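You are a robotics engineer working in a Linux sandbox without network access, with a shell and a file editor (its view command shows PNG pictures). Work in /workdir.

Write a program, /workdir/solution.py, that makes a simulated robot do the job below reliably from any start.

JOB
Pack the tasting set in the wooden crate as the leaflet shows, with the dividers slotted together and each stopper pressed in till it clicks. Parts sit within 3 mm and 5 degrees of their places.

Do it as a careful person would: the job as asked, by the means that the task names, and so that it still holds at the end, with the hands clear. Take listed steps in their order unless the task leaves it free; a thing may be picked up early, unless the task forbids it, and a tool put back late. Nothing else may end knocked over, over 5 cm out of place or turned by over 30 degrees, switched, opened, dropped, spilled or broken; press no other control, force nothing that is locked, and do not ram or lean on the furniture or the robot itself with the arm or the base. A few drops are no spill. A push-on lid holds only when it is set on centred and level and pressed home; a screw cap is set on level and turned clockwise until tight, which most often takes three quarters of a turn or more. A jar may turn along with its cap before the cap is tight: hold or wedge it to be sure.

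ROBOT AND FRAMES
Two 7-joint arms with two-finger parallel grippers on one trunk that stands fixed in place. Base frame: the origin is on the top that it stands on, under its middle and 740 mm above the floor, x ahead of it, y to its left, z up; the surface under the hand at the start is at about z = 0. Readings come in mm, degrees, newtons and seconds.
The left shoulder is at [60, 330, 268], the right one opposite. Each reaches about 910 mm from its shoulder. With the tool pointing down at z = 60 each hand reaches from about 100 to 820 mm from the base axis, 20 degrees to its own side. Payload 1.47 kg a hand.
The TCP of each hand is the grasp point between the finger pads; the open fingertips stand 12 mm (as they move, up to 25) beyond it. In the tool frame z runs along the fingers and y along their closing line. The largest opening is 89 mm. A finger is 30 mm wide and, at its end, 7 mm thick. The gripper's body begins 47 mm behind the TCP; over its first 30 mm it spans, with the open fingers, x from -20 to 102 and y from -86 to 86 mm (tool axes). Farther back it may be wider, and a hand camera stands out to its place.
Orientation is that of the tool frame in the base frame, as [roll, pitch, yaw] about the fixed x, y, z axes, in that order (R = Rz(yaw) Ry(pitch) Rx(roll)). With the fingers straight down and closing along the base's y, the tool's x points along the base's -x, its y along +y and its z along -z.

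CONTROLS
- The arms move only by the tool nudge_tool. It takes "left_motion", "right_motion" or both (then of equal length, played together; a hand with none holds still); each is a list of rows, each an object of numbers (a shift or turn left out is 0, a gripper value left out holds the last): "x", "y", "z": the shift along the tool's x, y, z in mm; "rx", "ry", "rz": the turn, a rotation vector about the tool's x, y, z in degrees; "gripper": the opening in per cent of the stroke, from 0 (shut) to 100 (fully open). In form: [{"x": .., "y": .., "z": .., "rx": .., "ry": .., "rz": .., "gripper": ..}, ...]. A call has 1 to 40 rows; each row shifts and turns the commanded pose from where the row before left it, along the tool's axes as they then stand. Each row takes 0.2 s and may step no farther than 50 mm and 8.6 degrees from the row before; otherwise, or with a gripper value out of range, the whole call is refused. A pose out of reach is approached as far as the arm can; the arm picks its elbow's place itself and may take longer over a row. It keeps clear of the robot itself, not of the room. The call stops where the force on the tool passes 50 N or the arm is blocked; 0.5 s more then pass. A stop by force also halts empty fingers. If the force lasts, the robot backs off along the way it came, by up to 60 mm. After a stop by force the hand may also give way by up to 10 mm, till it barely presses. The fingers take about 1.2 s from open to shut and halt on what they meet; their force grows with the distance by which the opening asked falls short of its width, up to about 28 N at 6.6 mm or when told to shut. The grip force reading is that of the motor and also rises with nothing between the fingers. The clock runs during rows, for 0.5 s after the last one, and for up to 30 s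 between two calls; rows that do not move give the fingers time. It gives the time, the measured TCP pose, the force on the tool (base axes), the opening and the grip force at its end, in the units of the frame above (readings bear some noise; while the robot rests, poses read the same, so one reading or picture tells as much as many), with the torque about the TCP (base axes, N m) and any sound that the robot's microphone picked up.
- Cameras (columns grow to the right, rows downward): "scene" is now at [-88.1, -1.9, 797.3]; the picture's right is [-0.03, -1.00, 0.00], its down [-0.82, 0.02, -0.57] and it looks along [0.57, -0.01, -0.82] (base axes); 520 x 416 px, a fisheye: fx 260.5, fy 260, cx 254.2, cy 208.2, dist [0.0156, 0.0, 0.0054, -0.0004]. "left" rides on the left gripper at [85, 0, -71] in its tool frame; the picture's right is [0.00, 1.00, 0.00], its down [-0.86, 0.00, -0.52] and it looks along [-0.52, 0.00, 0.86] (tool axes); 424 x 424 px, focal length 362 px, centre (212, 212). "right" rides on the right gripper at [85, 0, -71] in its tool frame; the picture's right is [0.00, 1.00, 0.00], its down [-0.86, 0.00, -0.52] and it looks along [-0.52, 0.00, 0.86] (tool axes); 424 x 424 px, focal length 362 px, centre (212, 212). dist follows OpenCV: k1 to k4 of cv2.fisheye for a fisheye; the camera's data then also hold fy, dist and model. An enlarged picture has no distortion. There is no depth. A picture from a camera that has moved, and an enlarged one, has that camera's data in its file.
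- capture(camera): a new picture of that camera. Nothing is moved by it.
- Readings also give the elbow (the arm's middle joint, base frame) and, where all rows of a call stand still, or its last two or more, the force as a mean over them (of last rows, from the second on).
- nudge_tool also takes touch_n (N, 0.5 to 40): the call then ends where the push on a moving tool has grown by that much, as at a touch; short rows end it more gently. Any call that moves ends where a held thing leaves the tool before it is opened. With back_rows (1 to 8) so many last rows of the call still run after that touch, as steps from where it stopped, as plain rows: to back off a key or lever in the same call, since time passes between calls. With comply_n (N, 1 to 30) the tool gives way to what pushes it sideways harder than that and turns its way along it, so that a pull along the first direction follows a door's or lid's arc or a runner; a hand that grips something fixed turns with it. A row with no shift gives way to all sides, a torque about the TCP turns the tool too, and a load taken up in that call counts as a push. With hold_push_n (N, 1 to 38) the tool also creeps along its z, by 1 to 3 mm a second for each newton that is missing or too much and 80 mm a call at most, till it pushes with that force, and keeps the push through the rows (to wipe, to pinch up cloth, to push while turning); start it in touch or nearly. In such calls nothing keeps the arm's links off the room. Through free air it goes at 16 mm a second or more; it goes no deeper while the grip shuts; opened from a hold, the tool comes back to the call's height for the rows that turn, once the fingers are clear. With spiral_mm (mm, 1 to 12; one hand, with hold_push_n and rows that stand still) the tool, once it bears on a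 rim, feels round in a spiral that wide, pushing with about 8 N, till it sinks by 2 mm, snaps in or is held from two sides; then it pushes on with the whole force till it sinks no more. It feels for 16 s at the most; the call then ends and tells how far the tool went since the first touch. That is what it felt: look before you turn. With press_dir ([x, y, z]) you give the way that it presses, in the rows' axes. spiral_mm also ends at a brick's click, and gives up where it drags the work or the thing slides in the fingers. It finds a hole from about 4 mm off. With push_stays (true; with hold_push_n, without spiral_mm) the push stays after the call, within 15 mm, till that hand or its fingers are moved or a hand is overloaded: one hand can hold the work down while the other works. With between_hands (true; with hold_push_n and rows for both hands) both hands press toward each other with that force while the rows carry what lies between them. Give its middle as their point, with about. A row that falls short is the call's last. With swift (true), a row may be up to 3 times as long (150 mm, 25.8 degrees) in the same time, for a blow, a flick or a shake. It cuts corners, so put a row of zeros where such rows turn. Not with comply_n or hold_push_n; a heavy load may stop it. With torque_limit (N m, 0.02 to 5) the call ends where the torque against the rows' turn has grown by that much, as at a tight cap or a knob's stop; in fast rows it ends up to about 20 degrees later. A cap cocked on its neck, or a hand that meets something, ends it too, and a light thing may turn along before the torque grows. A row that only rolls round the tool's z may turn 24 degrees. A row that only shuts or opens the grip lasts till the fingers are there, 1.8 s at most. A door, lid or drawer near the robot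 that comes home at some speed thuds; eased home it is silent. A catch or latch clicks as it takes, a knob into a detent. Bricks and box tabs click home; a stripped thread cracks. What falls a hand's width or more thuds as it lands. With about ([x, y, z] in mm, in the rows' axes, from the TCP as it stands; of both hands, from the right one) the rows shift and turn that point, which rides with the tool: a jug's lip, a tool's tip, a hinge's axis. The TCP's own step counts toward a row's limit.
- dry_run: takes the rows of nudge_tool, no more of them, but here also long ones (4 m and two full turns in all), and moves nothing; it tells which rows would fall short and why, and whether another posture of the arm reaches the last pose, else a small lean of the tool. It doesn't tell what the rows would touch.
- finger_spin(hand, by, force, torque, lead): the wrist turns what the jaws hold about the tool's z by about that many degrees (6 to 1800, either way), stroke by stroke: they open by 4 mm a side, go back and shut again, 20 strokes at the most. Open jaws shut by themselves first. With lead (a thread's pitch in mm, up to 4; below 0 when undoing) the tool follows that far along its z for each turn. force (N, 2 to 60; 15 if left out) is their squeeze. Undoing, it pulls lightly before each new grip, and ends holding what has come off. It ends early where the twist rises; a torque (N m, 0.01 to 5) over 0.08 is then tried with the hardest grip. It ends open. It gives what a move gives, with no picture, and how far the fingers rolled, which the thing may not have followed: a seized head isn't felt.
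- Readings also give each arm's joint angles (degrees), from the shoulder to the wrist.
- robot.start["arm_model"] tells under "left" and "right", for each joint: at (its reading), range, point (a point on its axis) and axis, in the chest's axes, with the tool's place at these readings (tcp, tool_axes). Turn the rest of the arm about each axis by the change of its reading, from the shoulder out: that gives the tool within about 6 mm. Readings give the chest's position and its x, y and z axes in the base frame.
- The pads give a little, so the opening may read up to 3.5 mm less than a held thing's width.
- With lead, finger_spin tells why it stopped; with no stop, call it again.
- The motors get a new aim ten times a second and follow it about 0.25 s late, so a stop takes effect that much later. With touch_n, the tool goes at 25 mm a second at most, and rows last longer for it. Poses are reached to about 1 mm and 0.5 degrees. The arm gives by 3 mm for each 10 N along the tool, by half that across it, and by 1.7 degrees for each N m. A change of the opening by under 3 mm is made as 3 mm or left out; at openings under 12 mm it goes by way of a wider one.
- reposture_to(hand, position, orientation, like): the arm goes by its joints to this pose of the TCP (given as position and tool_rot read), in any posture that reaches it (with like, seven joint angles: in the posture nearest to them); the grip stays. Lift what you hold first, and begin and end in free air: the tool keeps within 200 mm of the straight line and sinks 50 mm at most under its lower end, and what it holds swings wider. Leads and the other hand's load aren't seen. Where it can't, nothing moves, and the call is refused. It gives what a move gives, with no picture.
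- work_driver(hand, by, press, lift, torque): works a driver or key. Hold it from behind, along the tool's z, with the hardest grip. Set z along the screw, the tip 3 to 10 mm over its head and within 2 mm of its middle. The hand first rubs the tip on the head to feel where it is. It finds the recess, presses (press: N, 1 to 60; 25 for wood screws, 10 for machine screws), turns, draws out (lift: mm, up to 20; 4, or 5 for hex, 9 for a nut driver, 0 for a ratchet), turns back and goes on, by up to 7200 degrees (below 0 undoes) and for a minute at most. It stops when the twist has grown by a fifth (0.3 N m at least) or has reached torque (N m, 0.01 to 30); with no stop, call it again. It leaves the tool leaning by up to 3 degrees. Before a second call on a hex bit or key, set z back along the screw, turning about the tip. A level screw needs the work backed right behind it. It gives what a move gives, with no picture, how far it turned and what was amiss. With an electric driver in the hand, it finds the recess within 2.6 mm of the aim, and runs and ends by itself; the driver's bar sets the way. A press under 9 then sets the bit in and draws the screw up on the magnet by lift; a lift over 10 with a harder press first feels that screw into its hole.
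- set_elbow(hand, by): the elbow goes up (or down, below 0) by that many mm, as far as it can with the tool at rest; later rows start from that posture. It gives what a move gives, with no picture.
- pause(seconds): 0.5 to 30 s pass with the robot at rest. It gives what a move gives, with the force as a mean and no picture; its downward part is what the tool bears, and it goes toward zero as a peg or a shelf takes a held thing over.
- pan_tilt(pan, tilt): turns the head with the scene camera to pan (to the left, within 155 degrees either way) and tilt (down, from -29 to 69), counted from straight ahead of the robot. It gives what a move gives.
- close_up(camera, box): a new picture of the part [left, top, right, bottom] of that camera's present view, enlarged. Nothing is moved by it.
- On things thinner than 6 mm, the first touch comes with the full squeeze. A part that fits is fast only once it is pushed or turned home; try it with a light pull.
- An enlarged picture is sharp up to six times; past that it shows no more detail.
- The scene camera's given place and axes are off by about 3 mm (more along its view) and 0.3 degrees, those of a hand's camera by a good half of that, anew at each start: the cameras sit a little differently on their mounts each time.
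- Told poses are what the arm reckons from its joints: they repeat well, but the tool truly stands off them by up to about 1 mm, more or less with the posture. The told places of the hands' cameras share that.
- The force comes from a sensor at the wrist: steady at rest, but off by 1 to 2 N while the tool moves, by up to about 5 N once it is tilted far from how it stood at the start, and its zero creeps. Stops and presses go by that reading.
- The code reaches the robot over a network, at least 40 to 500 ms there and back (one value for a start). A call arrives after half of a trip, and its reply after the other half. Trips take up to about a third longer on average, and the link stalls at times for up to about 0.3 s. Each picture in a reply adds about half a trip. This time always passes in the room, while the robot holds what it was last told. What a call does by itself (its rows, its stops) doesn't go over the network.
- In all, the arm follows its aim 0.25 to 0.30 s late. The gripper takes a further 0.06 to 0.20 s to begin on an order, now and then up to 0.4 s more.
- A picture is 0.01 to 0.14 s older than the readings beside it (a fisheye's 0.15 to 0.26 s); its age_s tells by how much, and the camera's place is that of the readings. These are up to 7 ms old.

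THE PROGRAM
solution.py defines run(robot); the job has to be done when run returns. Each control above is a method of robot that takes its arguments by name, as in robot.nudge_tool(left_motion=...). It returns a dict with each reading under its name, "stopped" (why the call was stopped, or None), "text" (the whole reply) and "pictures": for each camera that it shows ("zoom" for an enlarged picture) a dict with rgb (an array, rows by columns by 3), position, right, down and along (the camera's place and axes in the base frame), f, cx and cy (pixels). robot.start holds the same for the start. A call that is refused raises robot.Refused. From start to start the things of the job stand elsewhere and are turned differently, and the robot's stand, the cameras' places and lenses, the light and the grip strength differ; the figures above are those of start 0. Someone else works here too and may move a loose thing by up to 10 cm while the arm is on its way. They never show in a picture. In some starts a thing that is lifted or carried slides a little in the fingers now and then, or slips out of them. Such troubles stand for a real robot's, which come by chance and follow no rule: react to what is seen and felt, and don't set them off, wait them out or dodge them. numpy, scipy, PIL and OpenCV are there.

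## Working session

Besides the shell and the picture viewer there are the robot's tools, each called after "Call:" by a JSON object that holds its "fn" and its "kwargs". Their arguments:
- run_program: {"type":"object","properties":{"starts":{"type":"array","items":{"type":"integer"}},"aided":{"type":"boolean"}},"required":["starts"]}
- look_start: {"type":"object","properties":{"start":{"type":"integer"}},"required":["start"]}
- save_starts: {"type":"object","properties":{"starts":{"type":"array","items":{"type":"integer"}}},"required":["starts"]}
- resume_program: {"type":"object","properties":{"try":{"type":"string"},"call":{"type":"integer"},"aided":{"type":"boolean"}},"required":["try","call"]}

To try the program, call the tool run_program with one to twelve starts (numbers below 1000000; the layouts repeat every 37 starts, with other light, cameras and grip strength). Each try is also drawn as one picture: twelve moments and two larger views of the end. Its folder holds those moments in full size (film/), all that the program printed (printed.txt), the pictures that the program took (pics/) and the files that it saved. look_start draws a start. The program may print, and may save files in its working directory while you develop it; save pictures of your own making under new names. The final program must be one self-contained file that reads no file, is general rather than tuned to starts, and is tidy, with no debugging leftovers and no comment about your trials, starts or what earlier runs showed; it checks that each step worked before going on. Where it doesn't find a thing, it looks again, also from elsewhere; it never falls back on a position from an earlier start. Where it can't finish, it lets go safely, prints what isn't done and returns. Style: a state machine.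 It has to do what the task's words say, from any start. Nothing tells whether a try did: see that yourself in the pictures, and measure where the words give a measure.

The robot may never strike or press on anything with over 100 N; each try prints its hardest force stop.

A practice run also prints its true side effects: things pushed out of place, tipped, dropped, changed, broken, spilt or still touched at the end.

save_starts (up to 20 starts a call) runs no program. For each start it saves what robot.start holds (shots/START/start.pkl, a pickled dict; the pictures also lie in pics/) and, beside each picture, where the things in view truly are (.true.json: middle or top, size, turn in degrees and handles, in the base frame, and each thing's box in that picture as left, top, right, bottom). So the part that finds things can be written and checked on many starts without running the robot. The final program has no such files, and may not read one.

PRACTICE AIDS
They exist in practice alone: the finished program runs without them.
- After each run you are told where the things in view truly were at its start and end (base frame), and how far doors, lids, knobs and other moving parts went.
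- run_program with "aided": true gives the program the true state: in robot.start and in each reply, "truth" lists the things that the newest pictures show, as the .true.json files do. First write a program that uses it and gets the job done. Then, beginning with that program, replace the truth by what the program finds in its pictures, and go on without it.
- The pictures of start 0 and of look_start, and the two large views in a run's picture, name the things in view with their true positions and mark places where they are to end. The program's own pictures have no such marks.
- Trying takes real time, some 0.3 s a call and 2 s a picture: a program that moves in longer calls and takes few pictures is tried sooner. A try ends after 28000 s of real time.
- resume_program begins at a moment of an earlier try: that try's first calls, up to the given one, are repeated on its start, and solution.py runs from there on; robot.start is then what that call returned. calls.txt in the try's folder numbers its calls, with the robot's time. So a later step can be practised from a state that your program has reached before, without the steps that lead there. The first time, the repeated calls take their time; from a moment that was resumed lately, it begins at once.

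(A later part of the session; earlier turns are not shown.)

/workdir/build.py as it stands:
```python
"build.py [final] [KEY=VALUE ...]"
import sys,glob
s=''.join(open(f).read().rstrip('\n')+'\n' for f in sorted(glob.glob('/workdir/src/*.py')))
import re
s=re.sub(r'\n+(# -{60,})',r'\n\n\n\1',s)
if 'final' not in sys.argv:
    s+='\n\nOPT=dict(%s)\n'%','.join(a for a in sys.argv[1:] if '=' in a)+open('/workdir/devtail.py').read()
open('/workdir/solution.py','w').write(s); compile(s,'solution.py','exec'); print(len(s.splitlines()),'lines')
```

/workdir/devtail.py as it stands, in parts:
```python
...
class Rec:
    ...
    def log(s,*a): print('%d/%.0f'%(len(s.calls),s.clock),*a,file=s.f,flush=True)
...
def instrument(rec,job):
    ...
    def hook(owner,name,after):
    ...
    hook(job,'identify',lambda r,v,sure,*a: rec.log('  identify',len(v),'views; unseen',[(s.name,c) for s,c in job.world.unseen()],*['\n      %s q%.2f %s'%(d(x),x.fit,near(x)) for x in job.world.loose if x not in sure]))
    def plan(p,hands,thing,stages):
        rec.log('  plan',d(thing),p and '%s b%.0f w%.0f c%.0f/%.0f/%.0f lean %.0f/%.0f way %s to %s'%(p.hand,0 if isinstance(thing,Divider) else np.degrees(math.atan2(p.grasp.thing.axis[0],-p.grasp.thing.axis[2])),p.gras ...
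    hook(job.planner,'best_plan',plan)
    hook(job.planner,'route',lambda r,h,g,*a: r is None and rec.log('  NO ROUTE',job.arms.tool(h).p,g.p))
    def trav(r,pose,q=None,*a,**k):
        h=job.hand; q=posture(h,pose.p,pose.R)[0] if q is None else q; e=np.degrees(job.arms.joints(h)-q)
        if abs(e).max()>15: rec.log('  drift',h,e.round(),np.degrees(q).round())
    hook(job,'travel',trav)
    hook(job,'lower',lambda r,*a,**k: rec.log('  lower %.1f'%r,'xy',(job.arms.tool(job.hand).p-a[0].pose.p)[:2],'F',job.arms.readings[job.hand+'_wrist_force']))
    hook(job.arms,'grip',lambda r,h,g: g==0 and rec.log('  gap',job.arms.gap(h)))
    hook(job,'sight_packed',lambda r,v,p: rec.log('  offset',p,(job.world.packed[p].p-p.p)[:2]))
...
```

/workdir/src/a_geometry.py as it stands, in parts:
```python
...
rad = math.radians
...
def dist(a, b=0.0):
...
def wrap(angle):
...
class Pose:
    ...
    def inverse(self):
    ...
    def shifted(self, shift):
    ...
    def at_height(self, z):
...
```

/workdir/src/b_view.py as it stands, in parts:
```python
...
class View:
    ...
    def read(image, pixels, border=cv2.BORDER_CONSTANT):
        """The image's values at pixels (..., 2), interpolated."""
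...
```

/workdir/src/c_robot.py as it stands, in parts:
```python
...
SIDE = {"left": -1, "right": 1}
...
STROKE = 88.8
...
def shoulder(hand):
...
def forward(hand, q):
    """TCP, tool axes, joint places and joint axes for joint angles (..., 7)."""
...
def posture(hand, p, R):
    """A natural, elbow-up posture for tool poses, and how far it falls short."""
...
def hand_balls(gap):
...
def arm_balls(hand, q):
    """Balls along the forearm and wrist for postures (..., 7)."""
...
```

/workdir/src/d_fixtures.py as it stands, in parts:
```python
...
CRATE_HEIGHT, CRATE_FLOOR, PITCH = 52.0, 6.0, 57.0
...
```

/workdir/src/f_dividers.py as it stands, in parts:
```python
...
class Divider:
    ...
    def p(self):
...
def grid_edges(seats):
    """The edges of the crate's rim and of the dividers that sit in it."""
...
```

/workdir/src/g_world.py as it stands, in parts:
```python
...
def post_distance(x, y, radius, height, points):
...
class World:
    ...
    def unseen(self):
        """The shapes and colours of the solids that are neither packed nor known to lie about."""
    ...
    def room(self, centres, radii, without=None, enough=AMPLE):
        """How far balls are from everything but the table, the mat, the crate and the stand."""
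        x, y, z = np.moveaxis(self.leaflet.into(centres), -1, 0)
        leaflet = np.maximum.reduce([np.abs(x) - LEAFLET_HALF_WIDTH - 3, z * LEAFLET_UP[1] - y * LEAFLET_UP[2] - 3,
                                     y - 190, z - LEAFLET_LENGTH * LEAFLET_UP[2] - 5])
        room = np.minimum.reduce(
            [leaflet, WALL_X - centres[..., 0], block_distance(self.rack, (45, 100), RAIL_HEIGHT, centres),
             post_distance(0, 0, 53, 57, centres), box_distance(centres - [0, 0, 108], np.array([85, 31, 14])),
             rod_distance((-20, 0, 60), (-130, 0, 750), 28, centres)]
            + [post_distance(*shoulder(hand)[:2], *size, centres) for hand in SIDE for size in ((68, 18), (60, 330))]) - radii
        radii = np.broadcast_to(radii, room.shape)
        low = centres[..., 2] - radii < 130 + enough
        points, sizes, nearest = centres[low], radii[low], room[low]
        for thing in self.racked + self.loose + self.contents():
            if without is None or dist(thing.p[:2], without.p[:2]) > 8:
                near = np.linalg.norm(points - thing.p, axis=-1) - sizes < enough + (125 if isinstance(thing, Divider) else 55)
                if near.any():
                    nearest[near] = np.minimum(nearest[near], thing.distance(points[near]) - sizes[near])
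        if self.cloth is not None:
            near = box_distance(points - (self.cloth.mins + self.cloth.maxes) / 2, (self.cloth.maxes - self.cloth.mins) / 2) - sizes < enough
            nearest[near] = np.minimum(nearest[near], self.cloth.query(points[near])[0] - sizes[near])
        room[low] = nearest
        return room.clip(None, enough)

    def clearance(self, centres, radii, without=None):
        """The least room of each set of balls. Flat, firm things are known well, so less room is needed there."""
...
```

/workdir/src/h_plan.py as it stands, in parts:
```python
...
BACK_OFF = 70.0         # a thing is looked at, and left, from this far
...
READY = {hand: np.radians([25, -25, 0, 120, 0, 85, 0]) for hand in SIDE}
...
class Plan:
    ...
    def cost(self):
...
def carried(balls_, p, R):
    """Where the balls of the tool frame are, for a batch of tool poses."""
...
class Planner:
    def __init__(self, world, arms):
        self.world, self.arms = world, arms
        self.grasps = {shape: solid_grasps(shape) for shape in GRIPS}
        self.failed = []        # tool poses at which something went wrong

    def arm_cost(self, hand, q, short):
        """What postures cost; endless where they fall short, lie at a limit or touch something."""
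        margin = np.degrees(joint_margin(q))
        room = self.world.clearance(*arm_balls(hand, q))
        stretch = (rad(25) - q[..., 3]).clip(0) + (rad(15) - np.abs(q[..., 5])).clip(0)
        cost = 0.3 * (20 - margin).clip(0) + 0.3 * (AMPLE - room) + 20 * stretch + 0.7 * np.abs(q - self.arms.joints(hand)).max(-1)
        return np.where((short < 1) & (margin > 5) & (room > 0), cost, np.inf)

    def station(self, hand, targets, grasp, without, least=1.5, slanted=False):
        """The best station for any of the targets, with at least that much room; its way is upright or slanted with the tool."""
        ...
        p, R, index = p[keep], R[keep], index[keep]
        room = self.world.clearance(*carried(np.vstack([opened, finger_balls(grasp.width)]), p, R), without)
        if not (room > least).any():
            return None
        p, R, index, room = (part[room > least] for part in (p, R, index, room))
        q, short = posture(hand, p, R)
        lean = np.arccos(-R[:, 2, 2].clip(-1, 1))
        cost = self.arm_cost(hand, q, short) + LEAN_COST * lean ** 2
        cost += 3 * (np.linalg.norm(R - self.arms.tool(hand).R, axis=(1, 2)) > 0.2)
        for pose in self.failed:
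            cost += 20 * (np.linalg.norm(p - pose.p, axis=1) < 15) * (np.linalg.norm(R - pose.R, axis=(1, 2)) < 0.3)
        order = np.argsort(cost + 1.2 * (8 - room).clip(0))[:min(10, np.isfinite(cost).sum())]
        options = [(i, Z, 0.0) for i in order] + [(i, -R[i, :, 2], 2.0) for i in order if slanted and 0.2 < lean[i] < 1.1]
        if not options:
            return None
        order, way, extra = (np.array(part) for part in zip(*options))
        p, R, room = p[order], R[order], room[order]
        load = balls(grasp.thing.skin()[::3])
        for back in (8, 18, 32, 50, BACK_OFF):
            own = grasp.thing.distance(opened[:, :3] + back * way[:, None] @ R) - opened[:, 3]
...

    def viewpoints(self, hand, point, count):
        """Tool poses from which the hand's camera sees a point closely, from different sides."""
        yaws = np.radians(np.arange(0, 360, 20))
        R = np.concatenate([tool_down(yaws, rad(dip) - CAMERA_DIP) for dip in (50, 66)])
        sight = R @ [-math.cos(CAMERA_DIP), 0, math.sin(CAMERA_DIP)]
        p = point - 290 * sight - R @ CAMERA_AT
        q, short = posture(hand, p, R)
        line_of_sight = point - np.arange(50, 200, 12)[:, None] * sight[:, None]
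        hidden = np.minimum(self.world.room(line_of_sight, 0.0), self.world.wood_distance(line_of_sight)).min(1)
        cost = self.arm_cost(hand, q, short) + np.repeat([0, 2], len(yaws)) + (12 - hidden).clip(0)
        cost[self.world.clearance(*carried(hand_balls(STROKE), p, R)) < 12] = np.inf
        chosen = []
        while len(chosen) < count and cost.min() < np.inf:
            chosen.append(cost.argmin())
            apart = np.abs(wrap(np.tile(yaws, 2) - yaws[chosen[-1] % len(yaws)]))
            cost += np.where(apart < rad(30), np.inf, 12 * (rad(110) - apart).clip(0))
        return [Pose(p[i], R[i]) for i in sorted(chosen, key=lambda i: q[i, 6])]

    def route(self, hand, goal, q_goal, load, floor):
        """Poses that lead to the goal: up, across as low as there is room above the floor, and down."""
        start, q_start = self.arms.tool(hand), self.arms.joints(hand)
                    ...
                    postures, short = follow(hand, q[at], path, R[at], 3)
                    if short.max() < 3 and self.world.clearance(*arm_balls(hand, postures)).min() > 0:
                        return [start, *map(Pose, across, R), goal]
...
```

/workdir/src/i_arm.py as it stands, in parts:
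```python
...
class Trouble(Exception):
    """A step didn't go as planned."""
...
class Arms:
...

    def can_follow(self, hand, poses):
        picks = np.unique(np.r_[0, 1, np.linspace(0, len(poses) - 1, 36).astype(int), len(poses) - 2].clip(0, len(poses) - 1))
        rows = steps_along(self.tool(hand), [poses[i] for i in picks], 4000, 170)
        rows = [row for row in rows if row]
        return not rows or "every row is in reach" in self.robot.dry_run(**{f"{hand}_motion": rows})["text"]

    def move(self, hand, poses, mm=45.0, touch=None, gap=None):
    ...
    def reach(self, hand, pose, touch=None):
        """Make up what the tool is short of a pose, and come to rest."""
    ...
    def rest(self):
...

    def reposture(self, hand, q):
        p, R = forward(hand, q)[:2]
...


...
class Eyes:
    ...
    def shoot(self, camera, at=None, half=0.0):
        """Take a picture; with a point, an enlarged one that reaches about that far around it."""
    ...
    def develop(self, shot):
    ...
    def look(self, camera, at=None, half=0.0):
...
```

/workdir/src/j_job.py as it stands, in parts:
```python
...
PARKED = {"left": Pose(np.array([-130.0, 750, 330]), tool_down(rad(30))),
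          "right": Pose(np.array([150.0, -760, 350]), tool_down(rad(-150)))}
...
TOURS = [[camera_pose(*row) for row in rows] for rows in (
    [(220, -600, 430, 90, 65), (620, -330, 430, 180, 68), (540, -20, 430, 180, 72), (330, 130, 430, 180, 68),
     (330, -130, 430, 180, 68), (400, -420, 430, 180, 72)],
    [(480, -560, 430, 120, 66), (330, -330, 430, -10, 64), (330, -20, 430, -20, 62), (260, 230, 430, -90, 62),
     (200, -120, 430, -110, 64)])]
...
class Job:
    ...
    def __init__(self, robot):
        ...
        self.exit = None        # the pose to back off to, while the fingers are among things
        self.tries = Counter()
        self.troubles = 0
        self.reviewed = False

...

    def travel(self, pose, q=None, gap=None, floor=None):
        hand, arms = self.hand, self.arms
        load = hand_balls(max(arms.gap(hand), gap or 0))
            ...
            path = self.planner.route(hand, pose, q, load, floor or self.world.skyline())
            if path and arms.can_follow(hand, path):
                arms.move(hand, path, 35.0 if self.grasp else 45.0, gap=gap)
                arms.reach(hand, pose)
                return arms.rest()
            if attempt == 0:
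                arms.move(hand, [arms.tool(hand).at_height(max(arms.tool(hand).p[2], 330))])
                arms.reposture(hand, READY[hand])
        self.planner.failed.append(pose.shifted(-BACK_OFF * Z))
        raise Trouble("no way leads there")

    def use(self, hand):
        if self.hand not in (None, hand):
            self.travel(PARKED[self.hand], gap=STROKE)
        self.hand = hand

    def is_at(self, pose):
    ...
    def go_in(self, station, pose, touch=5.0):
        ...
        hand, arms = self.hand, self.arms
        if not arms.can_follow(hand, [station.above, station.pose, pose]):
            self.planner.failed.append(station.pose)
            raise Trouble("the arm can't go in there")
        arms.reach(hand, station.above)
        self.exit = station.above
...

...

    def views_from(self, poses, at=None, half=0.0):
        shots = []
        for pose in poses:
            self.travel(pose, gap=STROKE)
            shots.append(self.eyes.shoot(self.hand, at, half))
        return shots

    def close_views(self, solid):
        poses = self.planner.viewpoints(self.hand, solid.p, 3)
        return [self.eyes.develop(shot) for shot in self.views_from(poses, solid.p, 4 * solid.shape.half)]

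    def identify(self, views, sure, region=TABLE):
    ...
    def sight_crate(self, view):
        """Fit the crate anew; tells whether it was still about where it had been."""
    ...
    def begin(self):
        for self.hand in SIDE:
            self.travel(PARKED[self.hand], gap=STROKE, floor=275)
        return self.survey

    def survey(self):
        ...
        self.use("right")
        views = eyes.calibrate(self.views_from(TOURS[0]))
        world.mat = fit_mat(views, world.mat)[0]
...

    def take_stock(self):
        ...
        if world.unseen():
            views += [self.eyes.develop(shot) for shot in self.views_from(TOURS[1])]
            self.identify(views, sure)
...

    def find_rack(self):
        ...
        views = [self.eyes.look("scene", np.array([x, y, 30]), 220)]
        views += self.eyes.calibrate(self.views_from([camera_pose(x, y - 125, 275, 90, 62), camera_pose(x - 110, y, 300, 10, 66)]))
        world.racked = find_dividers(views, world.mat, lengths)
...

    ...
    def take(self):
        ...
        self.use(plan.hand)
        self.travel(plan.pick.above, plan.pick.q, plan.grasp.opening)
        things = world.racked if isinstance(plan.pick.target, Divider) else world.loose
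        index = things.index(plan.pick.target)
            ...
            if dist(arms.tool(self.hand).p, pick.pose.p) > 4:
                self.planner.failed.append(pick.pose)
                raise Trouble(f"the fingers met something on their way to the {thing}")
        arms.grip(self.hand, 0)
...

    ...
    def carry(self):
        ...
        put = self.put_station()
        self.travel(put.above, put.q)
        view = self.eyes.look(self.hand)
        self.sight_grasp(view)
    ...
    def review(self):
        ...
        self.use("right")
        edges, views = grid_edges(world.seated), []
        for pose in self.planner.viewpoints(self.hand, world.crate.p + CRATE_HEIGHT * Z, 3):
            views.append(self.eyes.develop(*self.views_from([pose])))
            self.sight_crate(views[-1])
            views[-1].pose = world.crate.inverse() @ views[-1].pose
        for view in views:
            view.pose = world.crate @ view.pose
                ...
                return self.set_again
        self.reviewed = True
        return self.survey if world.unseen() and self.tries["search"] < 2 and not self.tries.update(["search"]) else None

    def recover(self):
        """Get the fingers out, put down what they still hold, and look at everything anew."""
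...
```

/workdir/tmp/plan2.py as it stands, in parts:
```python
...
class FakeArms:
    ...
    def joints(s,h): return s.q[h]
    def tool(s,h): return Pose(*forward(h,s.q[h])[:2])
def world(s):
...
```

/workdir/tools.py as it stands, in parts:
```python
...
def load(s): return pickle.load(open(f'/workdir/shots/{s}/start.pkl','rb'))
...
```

```bash
cd /workdir; cat > ed.py <<'E'
def sub(path,*pairs):
    path='/workdir/src/'+[f for f in __import__('os').listdir('/workdir/src') if f.startswith(path)][0] if '/' not in path and '.' not in path else path
    s=open(path).read()
    for a,b in zip(pairs[::2],pairs[1::2]):
        assert s.count(a)==1,(s.count(a),a)
        s=s.replace(a,b)
    open(path,'w').write(s)
E
python3 - <<'E'
from ed import sub
sub('g','(-130, 0, 750), 28,','(-130, 0, 750), 33,','((68, 18), (60, 330))','((68, 18), (64, 330))')
sub('h','''    def arm_cost(self, hand, q, short):''','''    def arm_room(self, hand, q):
        """The room of an arm in these postures; the robot gives the other arm's shoulder a wide berth."""
        arm, gripper = arm_balls(hand, q), carried(hand_balls(STROKE)[::3], *forward(hand, q)[:2])
        x, y, _ = shoulder(hand)
        apart = [(post_distance(x, -y, 120, 620, centres) - radii).min(-1) for centres, radii in (arm, gripper)]
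        return np.minimum.reduce([self.world.clearance(*arm), *apart])

    def arm_cost(self, hand, q, short):''',
'room = self.world.clearance(*arm_balls(hand, q))','room = self.arm_room(hand, q)',
'self.world.clearance(*arm_balls(hand, postures)).min() > 0','self.arm_room(hand, postures).min() > 0',
'''        cost += 3 * (np.linalg.norm(R - self.arms.tool(hand).R, axis=(1, 2)) > 0.2)
        for pose in self.failed:
            cost += 20 * (np.linalg.norm(p - pose.p, axis=1) < 15) * (np.linalg.norm(R - pose.R, axis=(1, 2)) < 0.3)
''','''        cost += 3 * (np.linalg.norm(R - self.arms.tool(hand).R, axis=(1, 2)) > 0.2)
        for pose in self.failed[hand]:
            cost += 20 * (np.linalg.norm(p - pose.p, axis=1) < 25) * (np.linalg.norm(R - pose.R, axis=(1, 2)) < 0.5)
''','self.failed = []        # tool poses at which something went wrong','self.failed = {hand: [] for hand in SIDE}       # tool poses at which something went wrong',
'''    def viewpoints(self, hand, point, count):
        """Tool poses from which the hand's camera sees a point closely, from different sides."""''','''    def viewpoint(self, hand, point, tried, taken):
        """A tool pose from which the hand's camera sees a point closely, from a side that is still missing."""''',
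'''        chosen = []
        while len(chosen) < count and cost.min() < np.inf:
            chosen.append(cost.argmin())
            apart = np.abs(wrap(np.tile(yaws, 2) - yaws[chosen[-1] % len(yaws)]))
            cost += np.where(apart < rad(30), np.inf, 12 * (rad(110) - apart).clip(0))
        return [Pose(p[i], R[i]) for i in sorted(chosen, key=lambda i: q[i, 6])]
''','''        for pose in tried:
            apart = np.abs(wrap(np.tile(yaws, 2) - pose.yaw - math.pi))
            cost += np.where(apart < rad(30), np.inf, 12 * (rad(110) - apart).clip(0) * any(pose is other for other in taken))
        i = cost.argmin()
        return Pose(p[i], R[i]) if cost[i] < np.inf else None
''')
sub('i','''    def can_follow(self, hand, poses):
''','''    def hindrance(self, hand, poses):
        """What would keep the arm from going through the poses, if anything."""
''','''        return not rows or "every row is in reach" in self.robot.dry_run(**{f"{hand}_motion": rows})["text"]
''','''        text = self.robot.dry_run(**{f"{hand}_motion": rows})["text"] if rows else ""
        return "" if "every row is in reach" in text else text
''','''    def reposture(self, hand, q):''','''    def raise_elbow(self, hand, q):
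        """Bring the elbow back up, if it has sagged from where it is in that posture."""
        sag = forward(hand, q)[2][3, 2] - self.readings[f"{hand}_elbow"][2]
        if sag > 15:
            self.readings = self.robot.set_elbow(hand=hand, by=float(sag))

    def reposture(self, hand, q):''')
sub('j','''    def travel(self, pose, q=None, gap=None, floor=None):
        hand, arms''','''    def try_travel(self, pose, q=None, gap=None, floor=None):
        """Go to a pose, over all that is on the table; tells whether there was a way."""
        hand, arms''','''            if path and arms.can_follow(hand, path):
                arms.move(hand, path, 35.0 if self.grasp else 45.0, gap=gap)
                arms.reach(hand, pose)
                return arms.rest()
            if attempt == 0:
                arms.move(hand, [arms.tool(hand).at_height(max(arms.tool(hand).p[2], 330))])
                arms.reposture(hand, READY[hand])
        self.planner.failed.append(pose.shifted(-BACK_OFF * Z))
        raise Trouble("no way leads there")

    def use(self, hand):
        if self.hand not in (None, hand):
            self.travel(PARKED[self.hand], gap=STROKE)
        self.hand = hand
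''','''            hindrance = arms.hindrance(hand, path) if path else "no route"
            if not hindrance:
                arms.move(hand, path, 35.0 if self.grasp else 45.0, gap=gap)
                arms.raise_elbow(hand, q)
                arms.reach(hand, pose)
                arms.rest()
                return True
            if attempt or "no clear posture" in hindrance:
                return False
            arms.move(hand, [arms.tool(hand).at_height(max(arms.tool(hand).p[2], 330))])
            arms.reposture(hand, READY[hand])

    def travel(self, pose, q=None, gap=None, floor=None):
        if not self.try_travel(pose, q, gap, floor):
            raise Trouble("no way leads there")

    def park(self, floor=None):
        q = posture(self.hand, PARKED[self.hand].p, PARKED[self.hand].R)[0]
        self.travel(PARKED[self.hand], q, STROKE, floor)
        if np.abs(self.arms.joints(self.hand) - q).max() > rad(20):
            self.arms.reposture(self.hand, q)

    def use(self, hand):
        if self.hand not in (None, hand):
            self.park()
        self.hand = hand

    def approach(self, station, gap=None):
        """Go to a station's backed-off pose; tells whether the arm got there and can go on in."""
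        if (self.try_travel(station.above, station.q, gap)
                and not self.arms.hindrance(self.hand, [station.pose, station.pose.shifted(-8 * Z)])):
            return True
        self.planner.failed[self.hand].append(station.pose)
        return False
''','''        if not arms.can_follow(hand, [station.above, station.pose, pose]):
            self.planner.failed.append(station.pose)
            raise Trouble("the arm can't go in there")
''','',
'''    def views_from(self, poses, at=None, half=0.0):
        shots = []
        for pose in poses:
            self.travel(pose, gap=STROKE)
            shots.append(self.eyes.shoot(self.hand, at, half))
        return shots

    def close_views(self, solid):
        poses = self.planner.viewpoints(self.hand, solid.p, 3)
        return [self.eyes.develop(shot) for shot in self.views_from(poses, solid.p, 4 * solid.shape.half)]
''','''    def shots_from(self, poses):
        shots = [self.eyes.shoot(self.hand) for pose in poses if self.try_travel(pose, gap=STROKE)]
        if not shots:
            raise Trouble("the camera can't be brought there")
        return shots

    def views_around(self, point, half, count):
        """Close views of a point from different sides, one after the other."""
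        tried, taken = [], []
        while len(taken) < count and (pose := self.planner.viewpoint(self.hand, point, tried, taken)):
            tried.append(pose)
            if self.try_travel(pose, gap=STROKE):
                taken.append(pose)
                yield self.eyes.look(self.hand, point, half)

    def close_views(self, solid):
        return list(self.views_around(solid.p, 4 * solid.shape.half, 3))
''','''            self.travel(PARKED[self.hand], gap=STROKE, floor=275)
''','''            self.park(275.0)
        self.hand = None
''','self.views_from(TOURS[0])','self.shots_from(TOURS[0])','self.views_from(TOURS[1])','self.shots_from(TOURS[1])','self.views_from([camera_pose','self.shots_from([camera_pose',
'''        self.travel(plan.pick.above, plan.pick.q, plan.grasp.opening)
''','''        if not self.approach(plan.pick, plan.grasp.opening):
            return self.choose
''','''                self.planner.failed.append(pick.pose)
                raise Trouble(f"the fingers met''','''                self.planner.failed[self.hand].append(pick.pose)
                raise Trouble(f"the fingers met''','''            self.planner.failed.append(pick.pose)
            raise Trouble(f"the fingers didn''','''            self.planner.failed[self.hand].append(pick.pose)
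            raise Trouble(f"the fingers didn''',
'''        self.travel(put.above, put.q)
        view =''','''        if not self.approach(put):
            return self.carry
        view =''',
'''        edges, views = grid_edges(world.seated), []
        for pose in self.planner.viewpoints(self.hand, world.crate.p + CRATE_HEIGHT * Z, 3):
            views.append(self.eyes.develop(*self.views_from([pose])))
            self.sight_crate(views[-1])
            views[-1].pose = world.crate.inverse() @ views[-1].pose
''','''        views = []
        for view in self.views_around(world.crate.p + CRATE_HEIGHT * Z, 160, 3):
            self.sight_crate(view)
            view.pose = world.crate.inverse() @ view.pose
            views.append(view)
''','''        self.reviewed = True
        return self.survey if world.unseen() and self.tries["search"] < 2 and not self.tries.update(["search"]) else None
''','''        self.reviewed = True
        self.tries["review"] += 1
        return self.survey if world.unseen() and self.tries["review"] < 3 else None
''','''        self.tries = Counter()
''','''        self.views = []         # of the whole table, from the last survey
        self.tries = Counter()
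''')
sub('/workdir/devtail.py',"hook(job,'travel',trav)","hook(job,'try_travel',trav)","if abs(e).max()>15: rec.log('  drift',h,e.round(),np.degrees(q).round())",
"if not r: rec.log('  NO WAY',pose.p)\n        elif dist(forward(h,q)[2][3],job.arms.readings[h+'_elbow'])>70 or abs(e[6])>60: rec.log('  drift',h,e.round(),np.degrees(q).round())")
E
python3 build.py
```

```text
2177 lines
```

Call:
{"fn": "run_program", "kwargs": {"starts": [0], "aided": true}}

```text
start 0: the program ran to its end; ended at 1891 s after 1300 calls; force stops 0; side effects: none; picture: runs/018_start0/film.png
truly, at the start (base frame, mm): wooden crate middle [315.0, 130.0, 35.0], turned -90.0 degrees; long divider middle [355.0, 398.0, 32.0], turned -90.0 degrees; long divider middle [395.0, 398.0, 32.0], turned -90.0 degrees; short divider middle [235.0, 390.0, 32.0], turned -90.0 degrees; short divider middle [275.0, 390.0, 32.0], turned -90.0 degrees; short divider middle [315.0, 390.0, 32.0], turned -90.0 degrees; blue bottle middle [309.0, -264.0, 57.0], turned 121.0 degrees; blue shot glass middle [180.0, -100.0, 39.0], turned -58.0 degrees; blue shot glass middle [272.0, -108.0, 39.0], turned -18.0 degrees; blue shot glass middle [363.0, -172.0, 39.0], turned -92.0 degrees; green bottle middle [383.0, -264.0, 57.0], turned -152.0 degrees; green shot glass middle [77.0, -59.0, 30.0], turned 83.0 degrees; green shot glass middle [314.0, -35.0, 39.0], turned 107.0 degrees; green shot glass middle [394.0, -106.0, 39.0], turned 90.0 degrees; orange bottle middle [232.0, -249.0, 57.0], turned -92.0 degrees; orange shot glass middle [394.0, -42.0, 39.0], turned 90.0 degrees
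truly, at the end (base frame, mm): wooden crate middle [314.0, 134.0, 35.0], turned -90.0 degrees; long divider middle [343.0, 134.0, 38.0], turned -90.0 degrees; long divider middle [286.0, 134.0, 38.0], turned -90.0 degrees; short divider middle [235.0, 390.0, 32.0], turned -90.0 degrees; short divider middle [275.0, 390.0, 32.0], turned -90.0 degrees; short divider middle [315.0, 134.0, 38.0], turned 180.0 degrees; blue bottle middle [309.0, -264.0, 57.0], turned 121.0 degrees; blue shot glass middle [180.0, -100.0, 39.0], turned -58.0 degrees; blue shot glass middle [272.0, -108.0, 39.0], turned -18.0 degrees; blue shot glass middle [363.0, -172.0, 39.0], turned -92.0 degrees; green bottle middle [383.0, -264.0, 57.0], turned -151.0 degrees; green shot glass middle [77.0, -59.0, 30.0], turned 83.0 degrees; green shot glass middle [314.0, -35.0, 39.0], turned 107.0 degrees; green shot glass middle [394.0, -106.0, 39.0], turned 90.0 degrees; orange bottle middle [232.0, -249.0, 57.0], turned -92.0 degrees; orange shot glass middle [394.0, -42.0, 39.0], turned 90.0 degrees
Trouble in state choose: nothing of this step can be reached
Trouble in state choose: nothing of this step can be reached
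Trouble in state choose: nothing of this step can be reached
Trouble in state choose: nothing of this step can be reached
Trouble in state choose: nothing of this step can be reached
Trouble in state choose: nothing of this step can be reached
Trouble in state choose: nothing of this step can be reached
Trouble in state choose: nothing of this step can be reached
Trouble in state survey: the crate can't be found
Trouble in state survey: the crate can't be found
Trouble in state survey: the crate can't be found
Trouble in state survey: the crate can't be found
Trouble in state survey: the crate can't be found
Trouble in state survey: the crate can't be found
Trouble in state survey: the crate can't be found
Trouble in state survey: the crate can't be found
Trouble in state survey: the crate can't be found
Trouble in state survey: the crate can't be found
Trouble in state survey: the crate can't be found
Trouble in state survey: the crate can't be found
Not done: short divider not seated, short divider not seated, orange bottle not packed, green bottle not packed, blue bottle not packed, orange glass not packed, orange glass not packed, orange glass not packed, green glass not packed, green glass not packed, green glass not packed, blue glass not packed, blue glass not packed, blue glass not packed, stopper of the orange bottle not clicked in, stopper of the green bottle not clicked in, stopper of the blue bottle not clicked in
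calls 1300 clock 1891.1 cpu 179
```

```bash
cd /workdir; cut -c1-220 runs/018_start0/log.txt | grep -v "^      .*\(glass\|bottle\)" | head -150
```

```text
0/0 STATE begin cpu 0
8/20   REPOSTURE left
15/34   REPOSTURE right
15/34 STATE survey cpu 1
20/36   crate find_crate [320.3 134.5] -89.9 q0.63 [array([315., 130.])]
20/36   mat [311.3 133.5] q0.22
63/95   crate survey [314.6 129.9] -90.1 q0.59 [array([315., 130.])]
63/95 STATE take_stock cpu 5
63/95   identify 8 views; unseen [] 
      stopper [137.6  57.1  12. ] ax [0.0, 0.0, 1.0] q0.44  
      stopper [194.5  34.3  21. ] ax [0.0, 0.0, 1.0] q0.39  
      stopper [96.5  2.5 12. ] ax [0.0, 0.0, 1.0] q0.55 
67/111   drift right [-49.  -6.  46.  -1.  16.   5. -14.] [ 67. -15.  -2. 141.   9.  58.  60.]
82/135   drift right [-17.  -2.  17.  -1.  17.   3. -13.] [ 76. -54.  -1. 168.   3.  57. 154.]
120/182   identify 17 views; unseen [] 
      stopper [136.8  56.6  12. ] ax [0.0, 0.0, 1.0] q0.51  
      stopper [194.7  33.8  21. ] ax [0.0, 0.0, 1.0] q0.40  
      stopper [97.5  1.7 12. ] ax [0.0, 0.0, 1.0] q0.54 
120/182 STATE find_rack cpu 15
128/206   REPOSTURE right
146/242   rack ['short divider [314.3 388.5   9. ] yaw -89.9', 'short divider [274.4 388.5   9. ] yaw -90.1', 'short divider [234.6 388.7   9. ] yaw -90.1', 'long divider [354.2 397.    9. ] yaw -90.0', 'long divider [39
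146/242 STATE choose cpu 17
146/242   plan long divider [354.2 397.    9. ] yaw -90.0 left b0 w3 c0/11/4 lean 0/0 way [0. 0. 1.] to long divider [343.1 129.8  43. ] yaw -90.1
146/242 STATE take cpu 17
154/251   div long divider [354.4 396.9   9. ] yaw -89.9 q0.44 err [-0.6 -1.1 -0.5] tilt 0
159/259   gap 2.7
162/262 STATE carry cpu 17
168/271   drift left [-40.  -5.  38.  -1.  19.   2. -15.] [ 35. -19.   0. 148.   0.  51. 125.]
171/271   crate sight_crate [314.6 129.9] -90.0 q0.63 [array([315., 130.])]
171/271   crate sight_crate [314.3 131.4] -90.0 q0.57 [array([315., 130.])]
171/271 STATE seat_divider cpu 17
178/284   lower -0.1 xy [0.1 0.3] F [-0.4, -0.3, 0.4]
184/292 STATE tamp_divider cpu 17
185/293   gap 0.0
193/304   lower -0.4 xy [ 0.9 -0.3] F [-0.8, 0.0, 6.5]
198/310 STATE choose cpu 17
198/310   plan long divider [394.1 397.3   9. ] yaw -90.1 left b0 w3 c0/7/1 lean 0/0 way [0. 0. 1.] to long divider [285.8 131.4  43. ] yaw -90.0
198/310 STATE take cpu 17
207/318   div long divider [394.4 397.5   9. ] yaw -90.0 q0.39 err [-0.6 -0.5 -0.5] tilt 0
215/329   gap 2.7
218/332 STATE carry cpu 17
228/342   crate sight_crate [314.7 130.8] -89.9 q0.62 [array([315., 131.])]
228/342   crate sight_crate [314.1 132.7] -90.2 q0.51 [array([315., 131.])]
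228/342 STATE seat_divider cpu 18
234/351   lower 49.8 xy [-0.9  0.3] F [-0.1, -0.3, 0.6]
237/354 STATE carry cpu 18
246/361   crate sight_crate [314.7 130.8] -89.8 q0.62 [array([315., 131.])]
246/361   crate sight_crate [313.9 133. ] -90.3 q0.52 [array([315., 131.])]
246/361 STATE seat_divider cpu 18
252/369   lower 49.6 xy [-0.4 -0.1] F [0.0, -0.1, 0.5]
254/371 STATE carry cpu 18
260/375   crate sight_crate [313.7 132. ] -90.1 q0.62 [array([314., 132.])]
260/375   crate sight_crate [313.5 133.9] -90.5 q0.53 [array([314., 132.])]
260/375 STATE seat_divider cpu 18
269/390   lower 5.7 xy [-0.7  0.4] F [1.0, -0.3, 0.4]
272/394 STATE tamp_divider cpu 18
273/396   gap 0.0
279/405   lower -0.5 xy [ 0.8 -0.7] F [-0.7, 1.7, 7.2]
284/411 STATE choose cpu 18
284/411   plan short divider [314.3 388.5   9. ] yaw -89.9 left b0 w3 c0/12/4 lean 0/0 way [0. 0. 1.] to short divider [313.5 133.9  43. ] yaw -0.5
284/411 STATE take cpu 18
291/416   div short divider [314.4 389.2   9. ] yaw -89.9 q0.47 err [-0.6 -0.8 -0.5] tilt 0
294/423   gap 2.7
300/429 STATE carry cpu 18
309/437   crate sight_crate [313.6 133.6] -90.3 q0.67 [array([314., 134.])]
309/437   crate sight_crate [313.8 134.5] -90.5 q0.44 [array([314., 134.])]
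309/437 STATE seat_divider cpu 18
319/453   lower -0.3 xy [ 0.2 -0.6] F [-0.2, 0.0, 0.6]
322/458 STATE tamp_divider cpu 18
323/459   gap 0.0
328/468   lower -0.2 xy [-0.1 -1.1] F [-0.6, -0.2, 1.5]
333/473 STATE choose cpu 19
333/473   plan short divider [274.4 388.5   9. ] yaw -90.1 None
333/473   plan short divider [234.6 388.7   9. ] yaw -90.1 None
333/473 TROUBLE choose nothing of this step can be reached
333/473 STATE recover cpu 19
334/474 STATE survey cpu 19
338/486   REPOSTURE left
343/488   crate find_crate [313.3 133.4] -90.4 q0.70 [array([314., 134.])]
343/488   mat [305. 130.] q0.26
386/548   drift right [ 20.  -2. -13.  -0. -12.   0.  12.] [-21. -49.  -1. 141.   4.  76. -22.]
387/548   crate survey [313.6 133.7] -90.4 q0.62 [array([314., 134.])]
387/548 STATE take_stock cpu 23
387/548   fit track blue bottle [ 307.2 -263.2   56.5] ax [0.0, 0.0, 1.0] moved [0.1 0.1 0. ] 0deg q0.50 err [-1.8  0.8 -0.5] tilt 0
387/548   fit track blue glass [179.6 -99.7  39. ] ax [0.0, 0.0, 1.0] moved [0.2 0.1 0. ] 0deg q0.56 err [-0.4  0.3  0. ] tilt 0
387/548   fit track blue glass [ 271.3 -107.8   39. ] ax [0.0, 0.0, 1.0] moved [0.1 0.2 0. ] 0deg q0.53 err [-0.7  0.2  0. ] tilt 0
387/548   fit track blue glass [ 361.9 -172.1   39. ] ax [0.0, 0.0, 1.0] moved [-0.1 -0.1  0. ] 0deg q0.48 err [-1.1 -0.1  0. ] tilt 0
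387/548   fit track green bottle [ 382.3 -264.2   56.5] ax [0.0, 0.0, 1.0] moved [-0.1  0.   0. ] 0deg q0.55 err [-0.7 -0.2 -0.5] tilt 0
387/548   fit track green glass [312.9 -35.   39. ] ax [0.0, 0.0, 1.0] moved [-0.1 -0.1  0. ] 0deg q0.57 err [-1.1  0.   0. ] tilt 0
387/548   fit track green glass [ 393.8 -104.9   39. ] ax [0.0, 0.0, 1.0] moved [0.1 0.  0. ] 0deg q0.55 err [-0.2  1.1  0. ] tilt 0
387/548   fit track green glass [ 76.5 -58.4  30. ] ax [0.0, 0.0, 1.0] moved [0.  0.8 0. ] 0deg q0.57 err [-0.5  0.6  0. ] tilt 0
387/548   fit track orange bottle [ 231.8 -248.5   56.5] ax [0.0, 0.0, 1.0] moved [ 0.  -0.2  0. ] 0deg q0.54 err [-0.2  0.5 -0.5] tilt 0
387/548   fit track orange glass [ 306.3 -170.    39. ] ax [0.0, 0.0, 1.0] moved [0.  0.3 0. ] 0deg q0.53 err [ -87.7 -128.     0. ] tilt 0
387/548   fit track orange glass [392.4 -42.3  39. ] ax [0.0, 0.0, 1.0] moved [ 0.1 -0.3  0. ] 0deg q0.42 err [-1.6 -0.3  0. ] tilt 0
387/548   fit track orange glass [  22.2 -164.3   30. ] ax [0.0, 0.0, 1.0] moved [-0.1  0.3  0. ] 0deg q0.49 err [-371.8 -122.3   -9. ] tilt 0
387/548   fit track stopper [137.5  57.2  12. ] ax [0.0, 0.0, 1.0] moved [0.6 0.6 0. ] 0deg q0.43 
387/548   fit track stopper [194.8  34.2  21. ] ax [0.0, 0.0, 1.0] moved [0.1 0.4 0. ] 0deg q0.39 
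387/548   fit track stopper [96.7  2.6 12. ] ax [0.0, 0.0, 1.0] moved [-0.8  0.9  0. ] 0deg q0.56 
387/548   identify 8 views; unseen []
387/548 STATE find_rack cpu 25
395/565   REPOSTURE right
411/599   rack ['short divider [274.3 388.5   9. ] yaw -90.1', 'short divider [234.6 388.5   9. ] yaw -90.2']
411/599 STATE choose cpu 26
411/599   plan short divider [274.3 388.5   9. ] yaw -90.1 None
411/599   plan short divider [234.6 388.5   9. ] yaw -90.2 None
411/599 TROUBLE choose nothing of this step can be reached
411/599 STATE recover cpu 26
412/601 STATE survey cpu 26
419/611   REPOSTURE left
424/613   crate find_crate [313.6 133.5] -90.4 q0.70 [array([314., 134.])]
424/613   mat [305.2 130. ] q0.27
431/629   drift right [-19.  -2.  11.  -0.   9.   0. -12.] [-48. -49.   1. 137.  -4.  87.  43.]
465/672   crate survey [313.6 134.1] -90.4 q0.61 [array([314., 134.])]
465/672 STATE take_stock cpu 31
465/672   fit track blue bottle [ 307.4 -263.1   56.5] ax [0.0, 0.0, 1.0] moved [0.1 0.  0. ] 0deg q0.49 err [-1.6  0.9 -0.5] tilt 0
465/672   fit track blue glass [179.5 -99.6  39. ] ax [0.0, 0.0, 1.0] moved [-0.1  0.1  0. ] 0deg q0.55 err [-0.5  0.4  0. ] tilt 0
465/672   fit track blue glass [ 271.6 -107.9   39. ] ax [0.0, 0.0, 1.0] moved [ 0.2 -0.1  0. ] 0deg q0.56 err [-0.4  0.1  0. ] tilt 0
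465/672   fit track blue glass [ 362.5 -171.5   39. ] ax [0.0, 0.0, 1.0] moved [0.6 0.6 0. ] 0deg q0.47 err [-0.5  0.5  0. ] tilt 0
465/672   fit track green bottle [ 382.4 -264.3   56.5] ax [0.0, 0.0, 1.0] moved [ 0.2 -0.   0. ] 0deg q0.54 err [-0.6 -0.3 -0.5] tilt 0
465/672   fit track green glass [312.9 -34.8  39. ] ax [0.0, 0.0, 1.0] moved [0.1 0.2 0. ] 0deg q0.55 err [-1.1  0.2  0. ] tilt 0
465/672   fit track green glass [ 394.  -104.8   39. ] ax [0.0, 0.0, 1.0] moved [0.2 0.  0. ] 0deg q0.55 err [0.  1.2 0. ] tilt 0
465/672   fit track green glass [ 76.7 -58.1  30. ] ax [0.0, 0.0, 1.0] moved [0.2 0.3 0. ] 0deg q0.57 err [-0.3  0.9  0. ] tilt 0
465/672   fit track orange bottle [ 231.9 -248.3   56.5] ax [0.0, 0.0, 1.0] moved [0.1 0.2 0. ] 0deg q0.54 err [-0.1  0.7 -0.5] tilt 0
465/672   fit track orange glass [ 306.5 -170.1   39. ] ax [0.0, 0.0, 1.0] moved [ 0.2 -0.   0. ] 0deg q0.53 err [ -87.5 -128.1    0. ] tilt 0
465/672   fit track orange glass [392.3 -42.   39. ] ax [0.0, 0.0, 1.0] moved [-0.1  0.4  0. ] 0deg q0.42 err [-1.7  0.   0. ] tilt 0
465/672   fit track orange glass [  22.3 -164.    30. ] ax [0.0, 0.0, 1.0] moved [0.1 0.3 0. ] 0deg q0.52 err [-371.7 -122.    -9. ] tilt 0
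465/672   fit track stopper [137.5  57.4  12. ] ax [0.0, 0.0, 1.0] moved [-0.   0.2  0. ] 0deg q0.43 
465/672   fit track stopper [194.7  34.8  21. ] ax [0.0, 0.0, 1.0] moved [-0.2  0.6  0. ] 0deg q0.38 
465/672   fit track stopper [96.6  2.7 12. ] ax [0.0, 0.0, 1.0] moved [-0.1  0.1  0. ] 0deg q0.54 
465/672   identify 8 views; unseen []
465/672 STATE find_rack cpu 32
471/686   REPOSTURE right
489/722   rack ['short divider [274.5 388.9   9. ] yaw -90.2', 'short divider [234.7 388.9   9. ] yaw -90.1']
489/722 STATE choose cpu 33
489/722   plan short divider [274.5 388.9   9. ] yaw -90.2 None
489/722   plan short divider [234.7 388.9   9. ] yaw -90.1 None
489/722 TROUBLE choose nothing of this step can be reached
489/722 STATE recover cpu 33
490/724 STATE survey cpu 33
497/734   REPOSTURE left
502/736   crate find_crate [313.6 133.9] -90.4 q0.70 [array([314., 134.])]
502/736   mat [305.  129.9] q0.27
547/797   crate survey [313.5 134. ] -90.4 q0.62 [array([314., 134.])]
547/797 STATE take_stock cpu 38
547/797   fit track blue bottle [ 307.1 -263.1   56.5] ax [0.0, 0.0, 1.0] moved [-0.2 -0.   0. ] 0deg q0.50 err [-1.9  0.9 -0.5] tilt 0
547/797   fit track blue glass [179.2 -99.5  39. ] ax [0.0, 0.0, 1.0] moved [-0.3  0.2  0. ] 0deg q0.56 err [-0.8  0.5  0. ] tilt 0
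547/797   fit track blue glass [ 271.1 -107.8   39. ] ax [0.0, 0.0, 1.0] moved [-0.5  0.1  0. ] 0deg q0.53 err [-0.9  0.2  0. ] tilt 0
547/797   fit track blue glass [ 361.5 -172.3   39. ] ax [0.0, 0.0, 1.0] moved [-1.  -0.7  0. ] 0deg q0.49 err [-1.5 -0.3  0. ] tilt 0
547/797   fit track green bottle [ 382.6 -264.3   56.5] ax [0.0, 0.0, 1.0] moved [ 0.2 -0.   0. ] 0deg q0.54 err [-0.4 -0.3 -0.5] tilt 0
547/797   fit track green glass [312.8 -34.9  39. ] ax [0.0, 0.0, 1.0] moved [-0.2 -0.1  0. ] 0deg q0.56 err [-1.2  0.1  0. ] tilt 0
```

```bash
cd /workdir; cat > tmp/t.py <<'E'
import pickle,glob,numpy as np
first,calls=pickle.load(open('runs/018_start0/calls.pkl','rb'))
for i in list(range(228,236))+list(range(262,270)):
    n,k,r=calls[i]
    if isinstance(r,dict) and 'left_position' in r and n!='dry_run': print(i,n,len(k.get('left_motion',[])),k.get('touch_n'),r['left_position'],r['left_wrist_force'],r['left_wrist_torque'],r['left_finger_gap'],r['stopped'])
for f in sorted(glob.glob('runs/011_start0/*.pkl')):
    d=pickle.load(open(f,'rb'))
    try:
        s=d['state']; print(f,s['left_position'],s['left_joint angles'])
    except Exception as e: pass
E
python3 tmp/t.py | cut -c1-250 | head -50; grep -n "235\|234" runs/011_start0/calls.txt | head -5; grep -n "crate can't" -B8 runs/018_start0/log.txt | head -30 | cut -c1-200
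```

```text
228 nudge_tool 2 None [285.2, 131.8, 162.1] [-0.6, -0.2, 0.8] [0.03, -0.09, 0.0] 2.7 None
229 nudge_tool 2 None [286.3, 133.2, 161.0] [-0.2, -0.3, 0.5] [0.04, -0.04, 0.0] 2.7 None
230 nudge_tool 2 None [285.4, 133.2, 161.0] [-0.3, -0.1, 0.7] [0.02, -0.02, 0.0] 2.7 None
231 nudge_tool 8 4.0 [284.6, 133.1, 113.0] [0.1, -0.7, 1.0] [0.05, 0.0, -0.01] 2.7 stopped in row 6 (left hand): the force on the tool changed by as much as was asked; the commanded pose now lies on the row's line, as far along as the tool got
232 pause 0 None [284.7, 133.1, 113.0] [0.0, -0.3, 0.6] [0.04, 0.01, 0.0] 2.7 None
233 nudge_tool 2 None [284.7, 133.1, 113.0] [-0.1, -0.3, 0.6] [0.05, -0.01, 0.0] 2.7 None
234 nudge_tool 4 None [285.8, 133.0, 161.7] [-0.3, -0.2, 0.3] [0.01, -0.04, 0.01] 2.7 None
235 nudge_tool 2 None [285.5, 133.0, 161.5] [-0.4, -0.2, 0.5] [0.03, -0.05, 0.01] 2.7 None
262 nudge_tool 2 None [284.9, 134.3, 162.0] [-0.4, -0.4, 0.4] [0.05, -0.05, -0.01] 2.7 None
263 nudge_tool 8 4.0 [285.0, 133.7, 94.4] [0.8, 0.1, 0.3] [-0.01, -0.03, 0.09] 3.3 None
264 nudge_tool 2 4.0 [285.4, 133.8, 95.8] [0.3, -2.4, 0.4] [-0.13, 0.01, 0.01] 3.3 None
265 nudge_tool 2 4.0 [285.1, 134.0, 95.6] [1.4, -3.0, 1.4] [-0.08, 0.01, 0.02] 2.7 None
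266 nudge_tool 20 4.0 [284.6, 134.3, 68.5] [-0.1, -0.2, 1.0] [0.01, -0.06, 0.02] 2.7 stopped in row 16 (left hand): the force on the tool changed by as much as was asked; the commanded pose now lies on the row's line, as far along as the tool got
267 pause 0 None [284.7, 134.1, 68.9] [-0.5, 0.0, 1.8] [-0.16, -0.05, -0.01] 2.7 None
268 nudge_tool 2 None [284.3, 134.5, 69.0] [1.0, -0.3, 0.4] [-0.09, -0.22, 0.03] 2.7 None
269 nudge_tool 3 None [284.3, 134.6, 69.0] [-0.1, 0.2, 0.5] [-0.01, -0.01, 0.0] 20.1 None
runs/011_start0/S.pkl [416.2, 310.9, 274.4] [76.9, -49.0, -53.6, 129.3, -37.5, 86.0, -141.8]
runs/011_start0/blueshot_held.pkl [199.8, 560.0, 331.2] [54.9, -92.6, -32.3, 126.0, -49.0, 135.2, -122.7]
runs/011_start0/blueshot_over.pkl [199.8, 560.0, 331.2] [54.9, -92.6, -32.3, 126.0, -49.0, 135.1, -122.7]
runs/011_start0/blueshot_pre.pkl [199.9, 559.8, 331.3] [54.9, -92.5, -32.3, 126.0, -49.0, 135.1, -122.7]
runs/011_start0/d0_sc.pkl [342.9, 130.7, 116.6] [76.6, -17.7, -42.2, 150.6, -17.1, 44.1, -41.6]
runs/011_start0/d1_sc.pkl [285.7, 130.2, 115.9] [72.1, -26.5, -32.4, 158.8, -19.5, 45.9, -33.5]
runs/011_start0/d2_sc.pkl [315.0, 72.7, 115.8] [56.9, -10.3, -11.8, 148.0, -2.8, 42.3, 47.2]
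runs/011_start0/d3_sc.pkl [314.0, 130.2, 116.0] [50.3, -18.8, -12.6, 155.8, -6.0, 42.5, 43.0]
runs/011_start0/d4_sc.pkl [314.9, 187.0, 116.8] [46.1, -26.3, -18.1, 160.8, -11.1, 45.0, 37.7]
runs/011_start0/div_done.pkl [199.7, 560.2, 331.2] [55.0, -92.6, -32.3, 125.9, -49.1, 135.2, -122.7]
runs/011_start0/done.pkl [199.8, 559.9, 331.3] [54.9, -92.5, -32.3, 126.0, -49.0, 135.1, -122.7]
runs/011_start0/greenbottle_held.pkl [199.8, 560.0, 331.2] [54.9, -92.6, -32.3, 126.0, -49.0, 135.2, -122.7]
runs/011_start0/greenbottle_over.pkl [199.8, 560.1, 331.2] [54.9, -92.6, -32.3, 126.0, -49.0, 135.2, -122.7]
runs/011_start0/greenbottle_pre.pkl [199.8, 560.0, 331.2] [54.9, -92.6, -32.3, 126.0, -49.0, 135.2, -122.7]
runs/011_start0/orangebottle_held.pkl [199.7, 560.1, 331.2] [54.9, -92.6, -32.3, 126.0, -49.0, 135.2, -122.7]
runs/011_start0/orangebottle_over.pkl [199.8, 560.0, 331.2] [54.9, -92.6, -32.3, 126.0, -49.0, 135.2, -122.7]
runs/011_start0/orangebottle_pre.pkl [199.7, 560.2, 331.2] [54.9, -92.6, -32.3, 126.0, -49.1, 135.2, -122.7]
runs/011_start0/orangeshot_held.pkl [199.8, 560.0, 331.2] [54.9, -92.6, -32.3, 126.0, -49.0, 135.2, -122.7]
runs/011_start0/orangeshot_over.pkl [199.8, 560.1, 331.2] [54.9, -92.6, -32.3, 126.0, -49.0, 135.2, -122.7]
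runs/011_start0/orangeshot_pre.pkl [199.7, 560.1, 331.2] [54.9, -92.6, -32.3, 126.0, -49.1, 135.2, -122.7]
runs/011_start0/stopper.pkl [199.8, 559.9, 331.3] [54.9, -92.5, -32.3, 126.0, -49.0, 135.1, -122.7]
352-1102/1705 STATE survey cpu 96
353-1109/1716   REPOSTURE left
354-1114/1718   crate find_crate [398.1  67.9] -92.2 q0.31 [array([314., 134.])]
355-1114/1718   mat [244.9 166.3] q0.04
356-1119/1722   crate find_crate [244.4  20.4] -1.6 q0.21 [array([314., 134.])]
357-1119/1722   mat [206.3 187.2] q0.11
358-1124/1727   crate find_crate [449.3  68.9] -94.0 q0.29 [array([314., 134.])]
359-1124/1727   mat [243.4 173.6] q0.05
360:1124/1727 TROUBLE survey the crate can't be found
361-1124/1727 STATE recover cpu 103
362-1125/1730 STATE survey cpu 103
363-1130/1733   crate find_crate [398.1  67.9] -92.1 q0.31 [array([314., 134.])]
364-1130/1733   mat [244.8 166.1] q0.04
365-1135/1737   crate find_crate [244.6  20.2] -1.6 q0.21 [array([314., 134.])]
366-1135/1737   mat [206.3 187.2] q0.11
367-1140/1742   crate find_crate [449.3  69. ] -94.1 q0.29 [array([314., 134.])]
368-1140/1742   mat [243.7 173.6] q0.05
369:1140/1742 TROUBLE survey the crate can't be found
370-1140/1742 STATE recover cpu 110
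371-1141/1745 STATE survey cpu 110
372-1146/1748   crate find_crate [397.9  68. ] -92.2 q0.31 [array([314., 134.])]
373-1146/1748   mat [244.6 166. ] q0.04
374-1151/1752   crate find_crate [244.8  20.4] -1.5 q0.21 [array([314., 134.])]
375-1151/1752   mat [206.3 187.3] q0.11
376-1156/1757   crate find_crate [449.2  69. ] -94.0 q0.29 [array([314., 134.])]
377-1156/1757   mat [243.4 173.6] q0.05
378:1156/1757 TROUBLE survey the crate can't be found
379-1156/1757 STATE recover cpu 117
380-1157/1761 STATE survey cpu 117
381-1162/1763   crate find_crate [398.   68.3] -92.6 q0.31 [array([314., 134.])]
```

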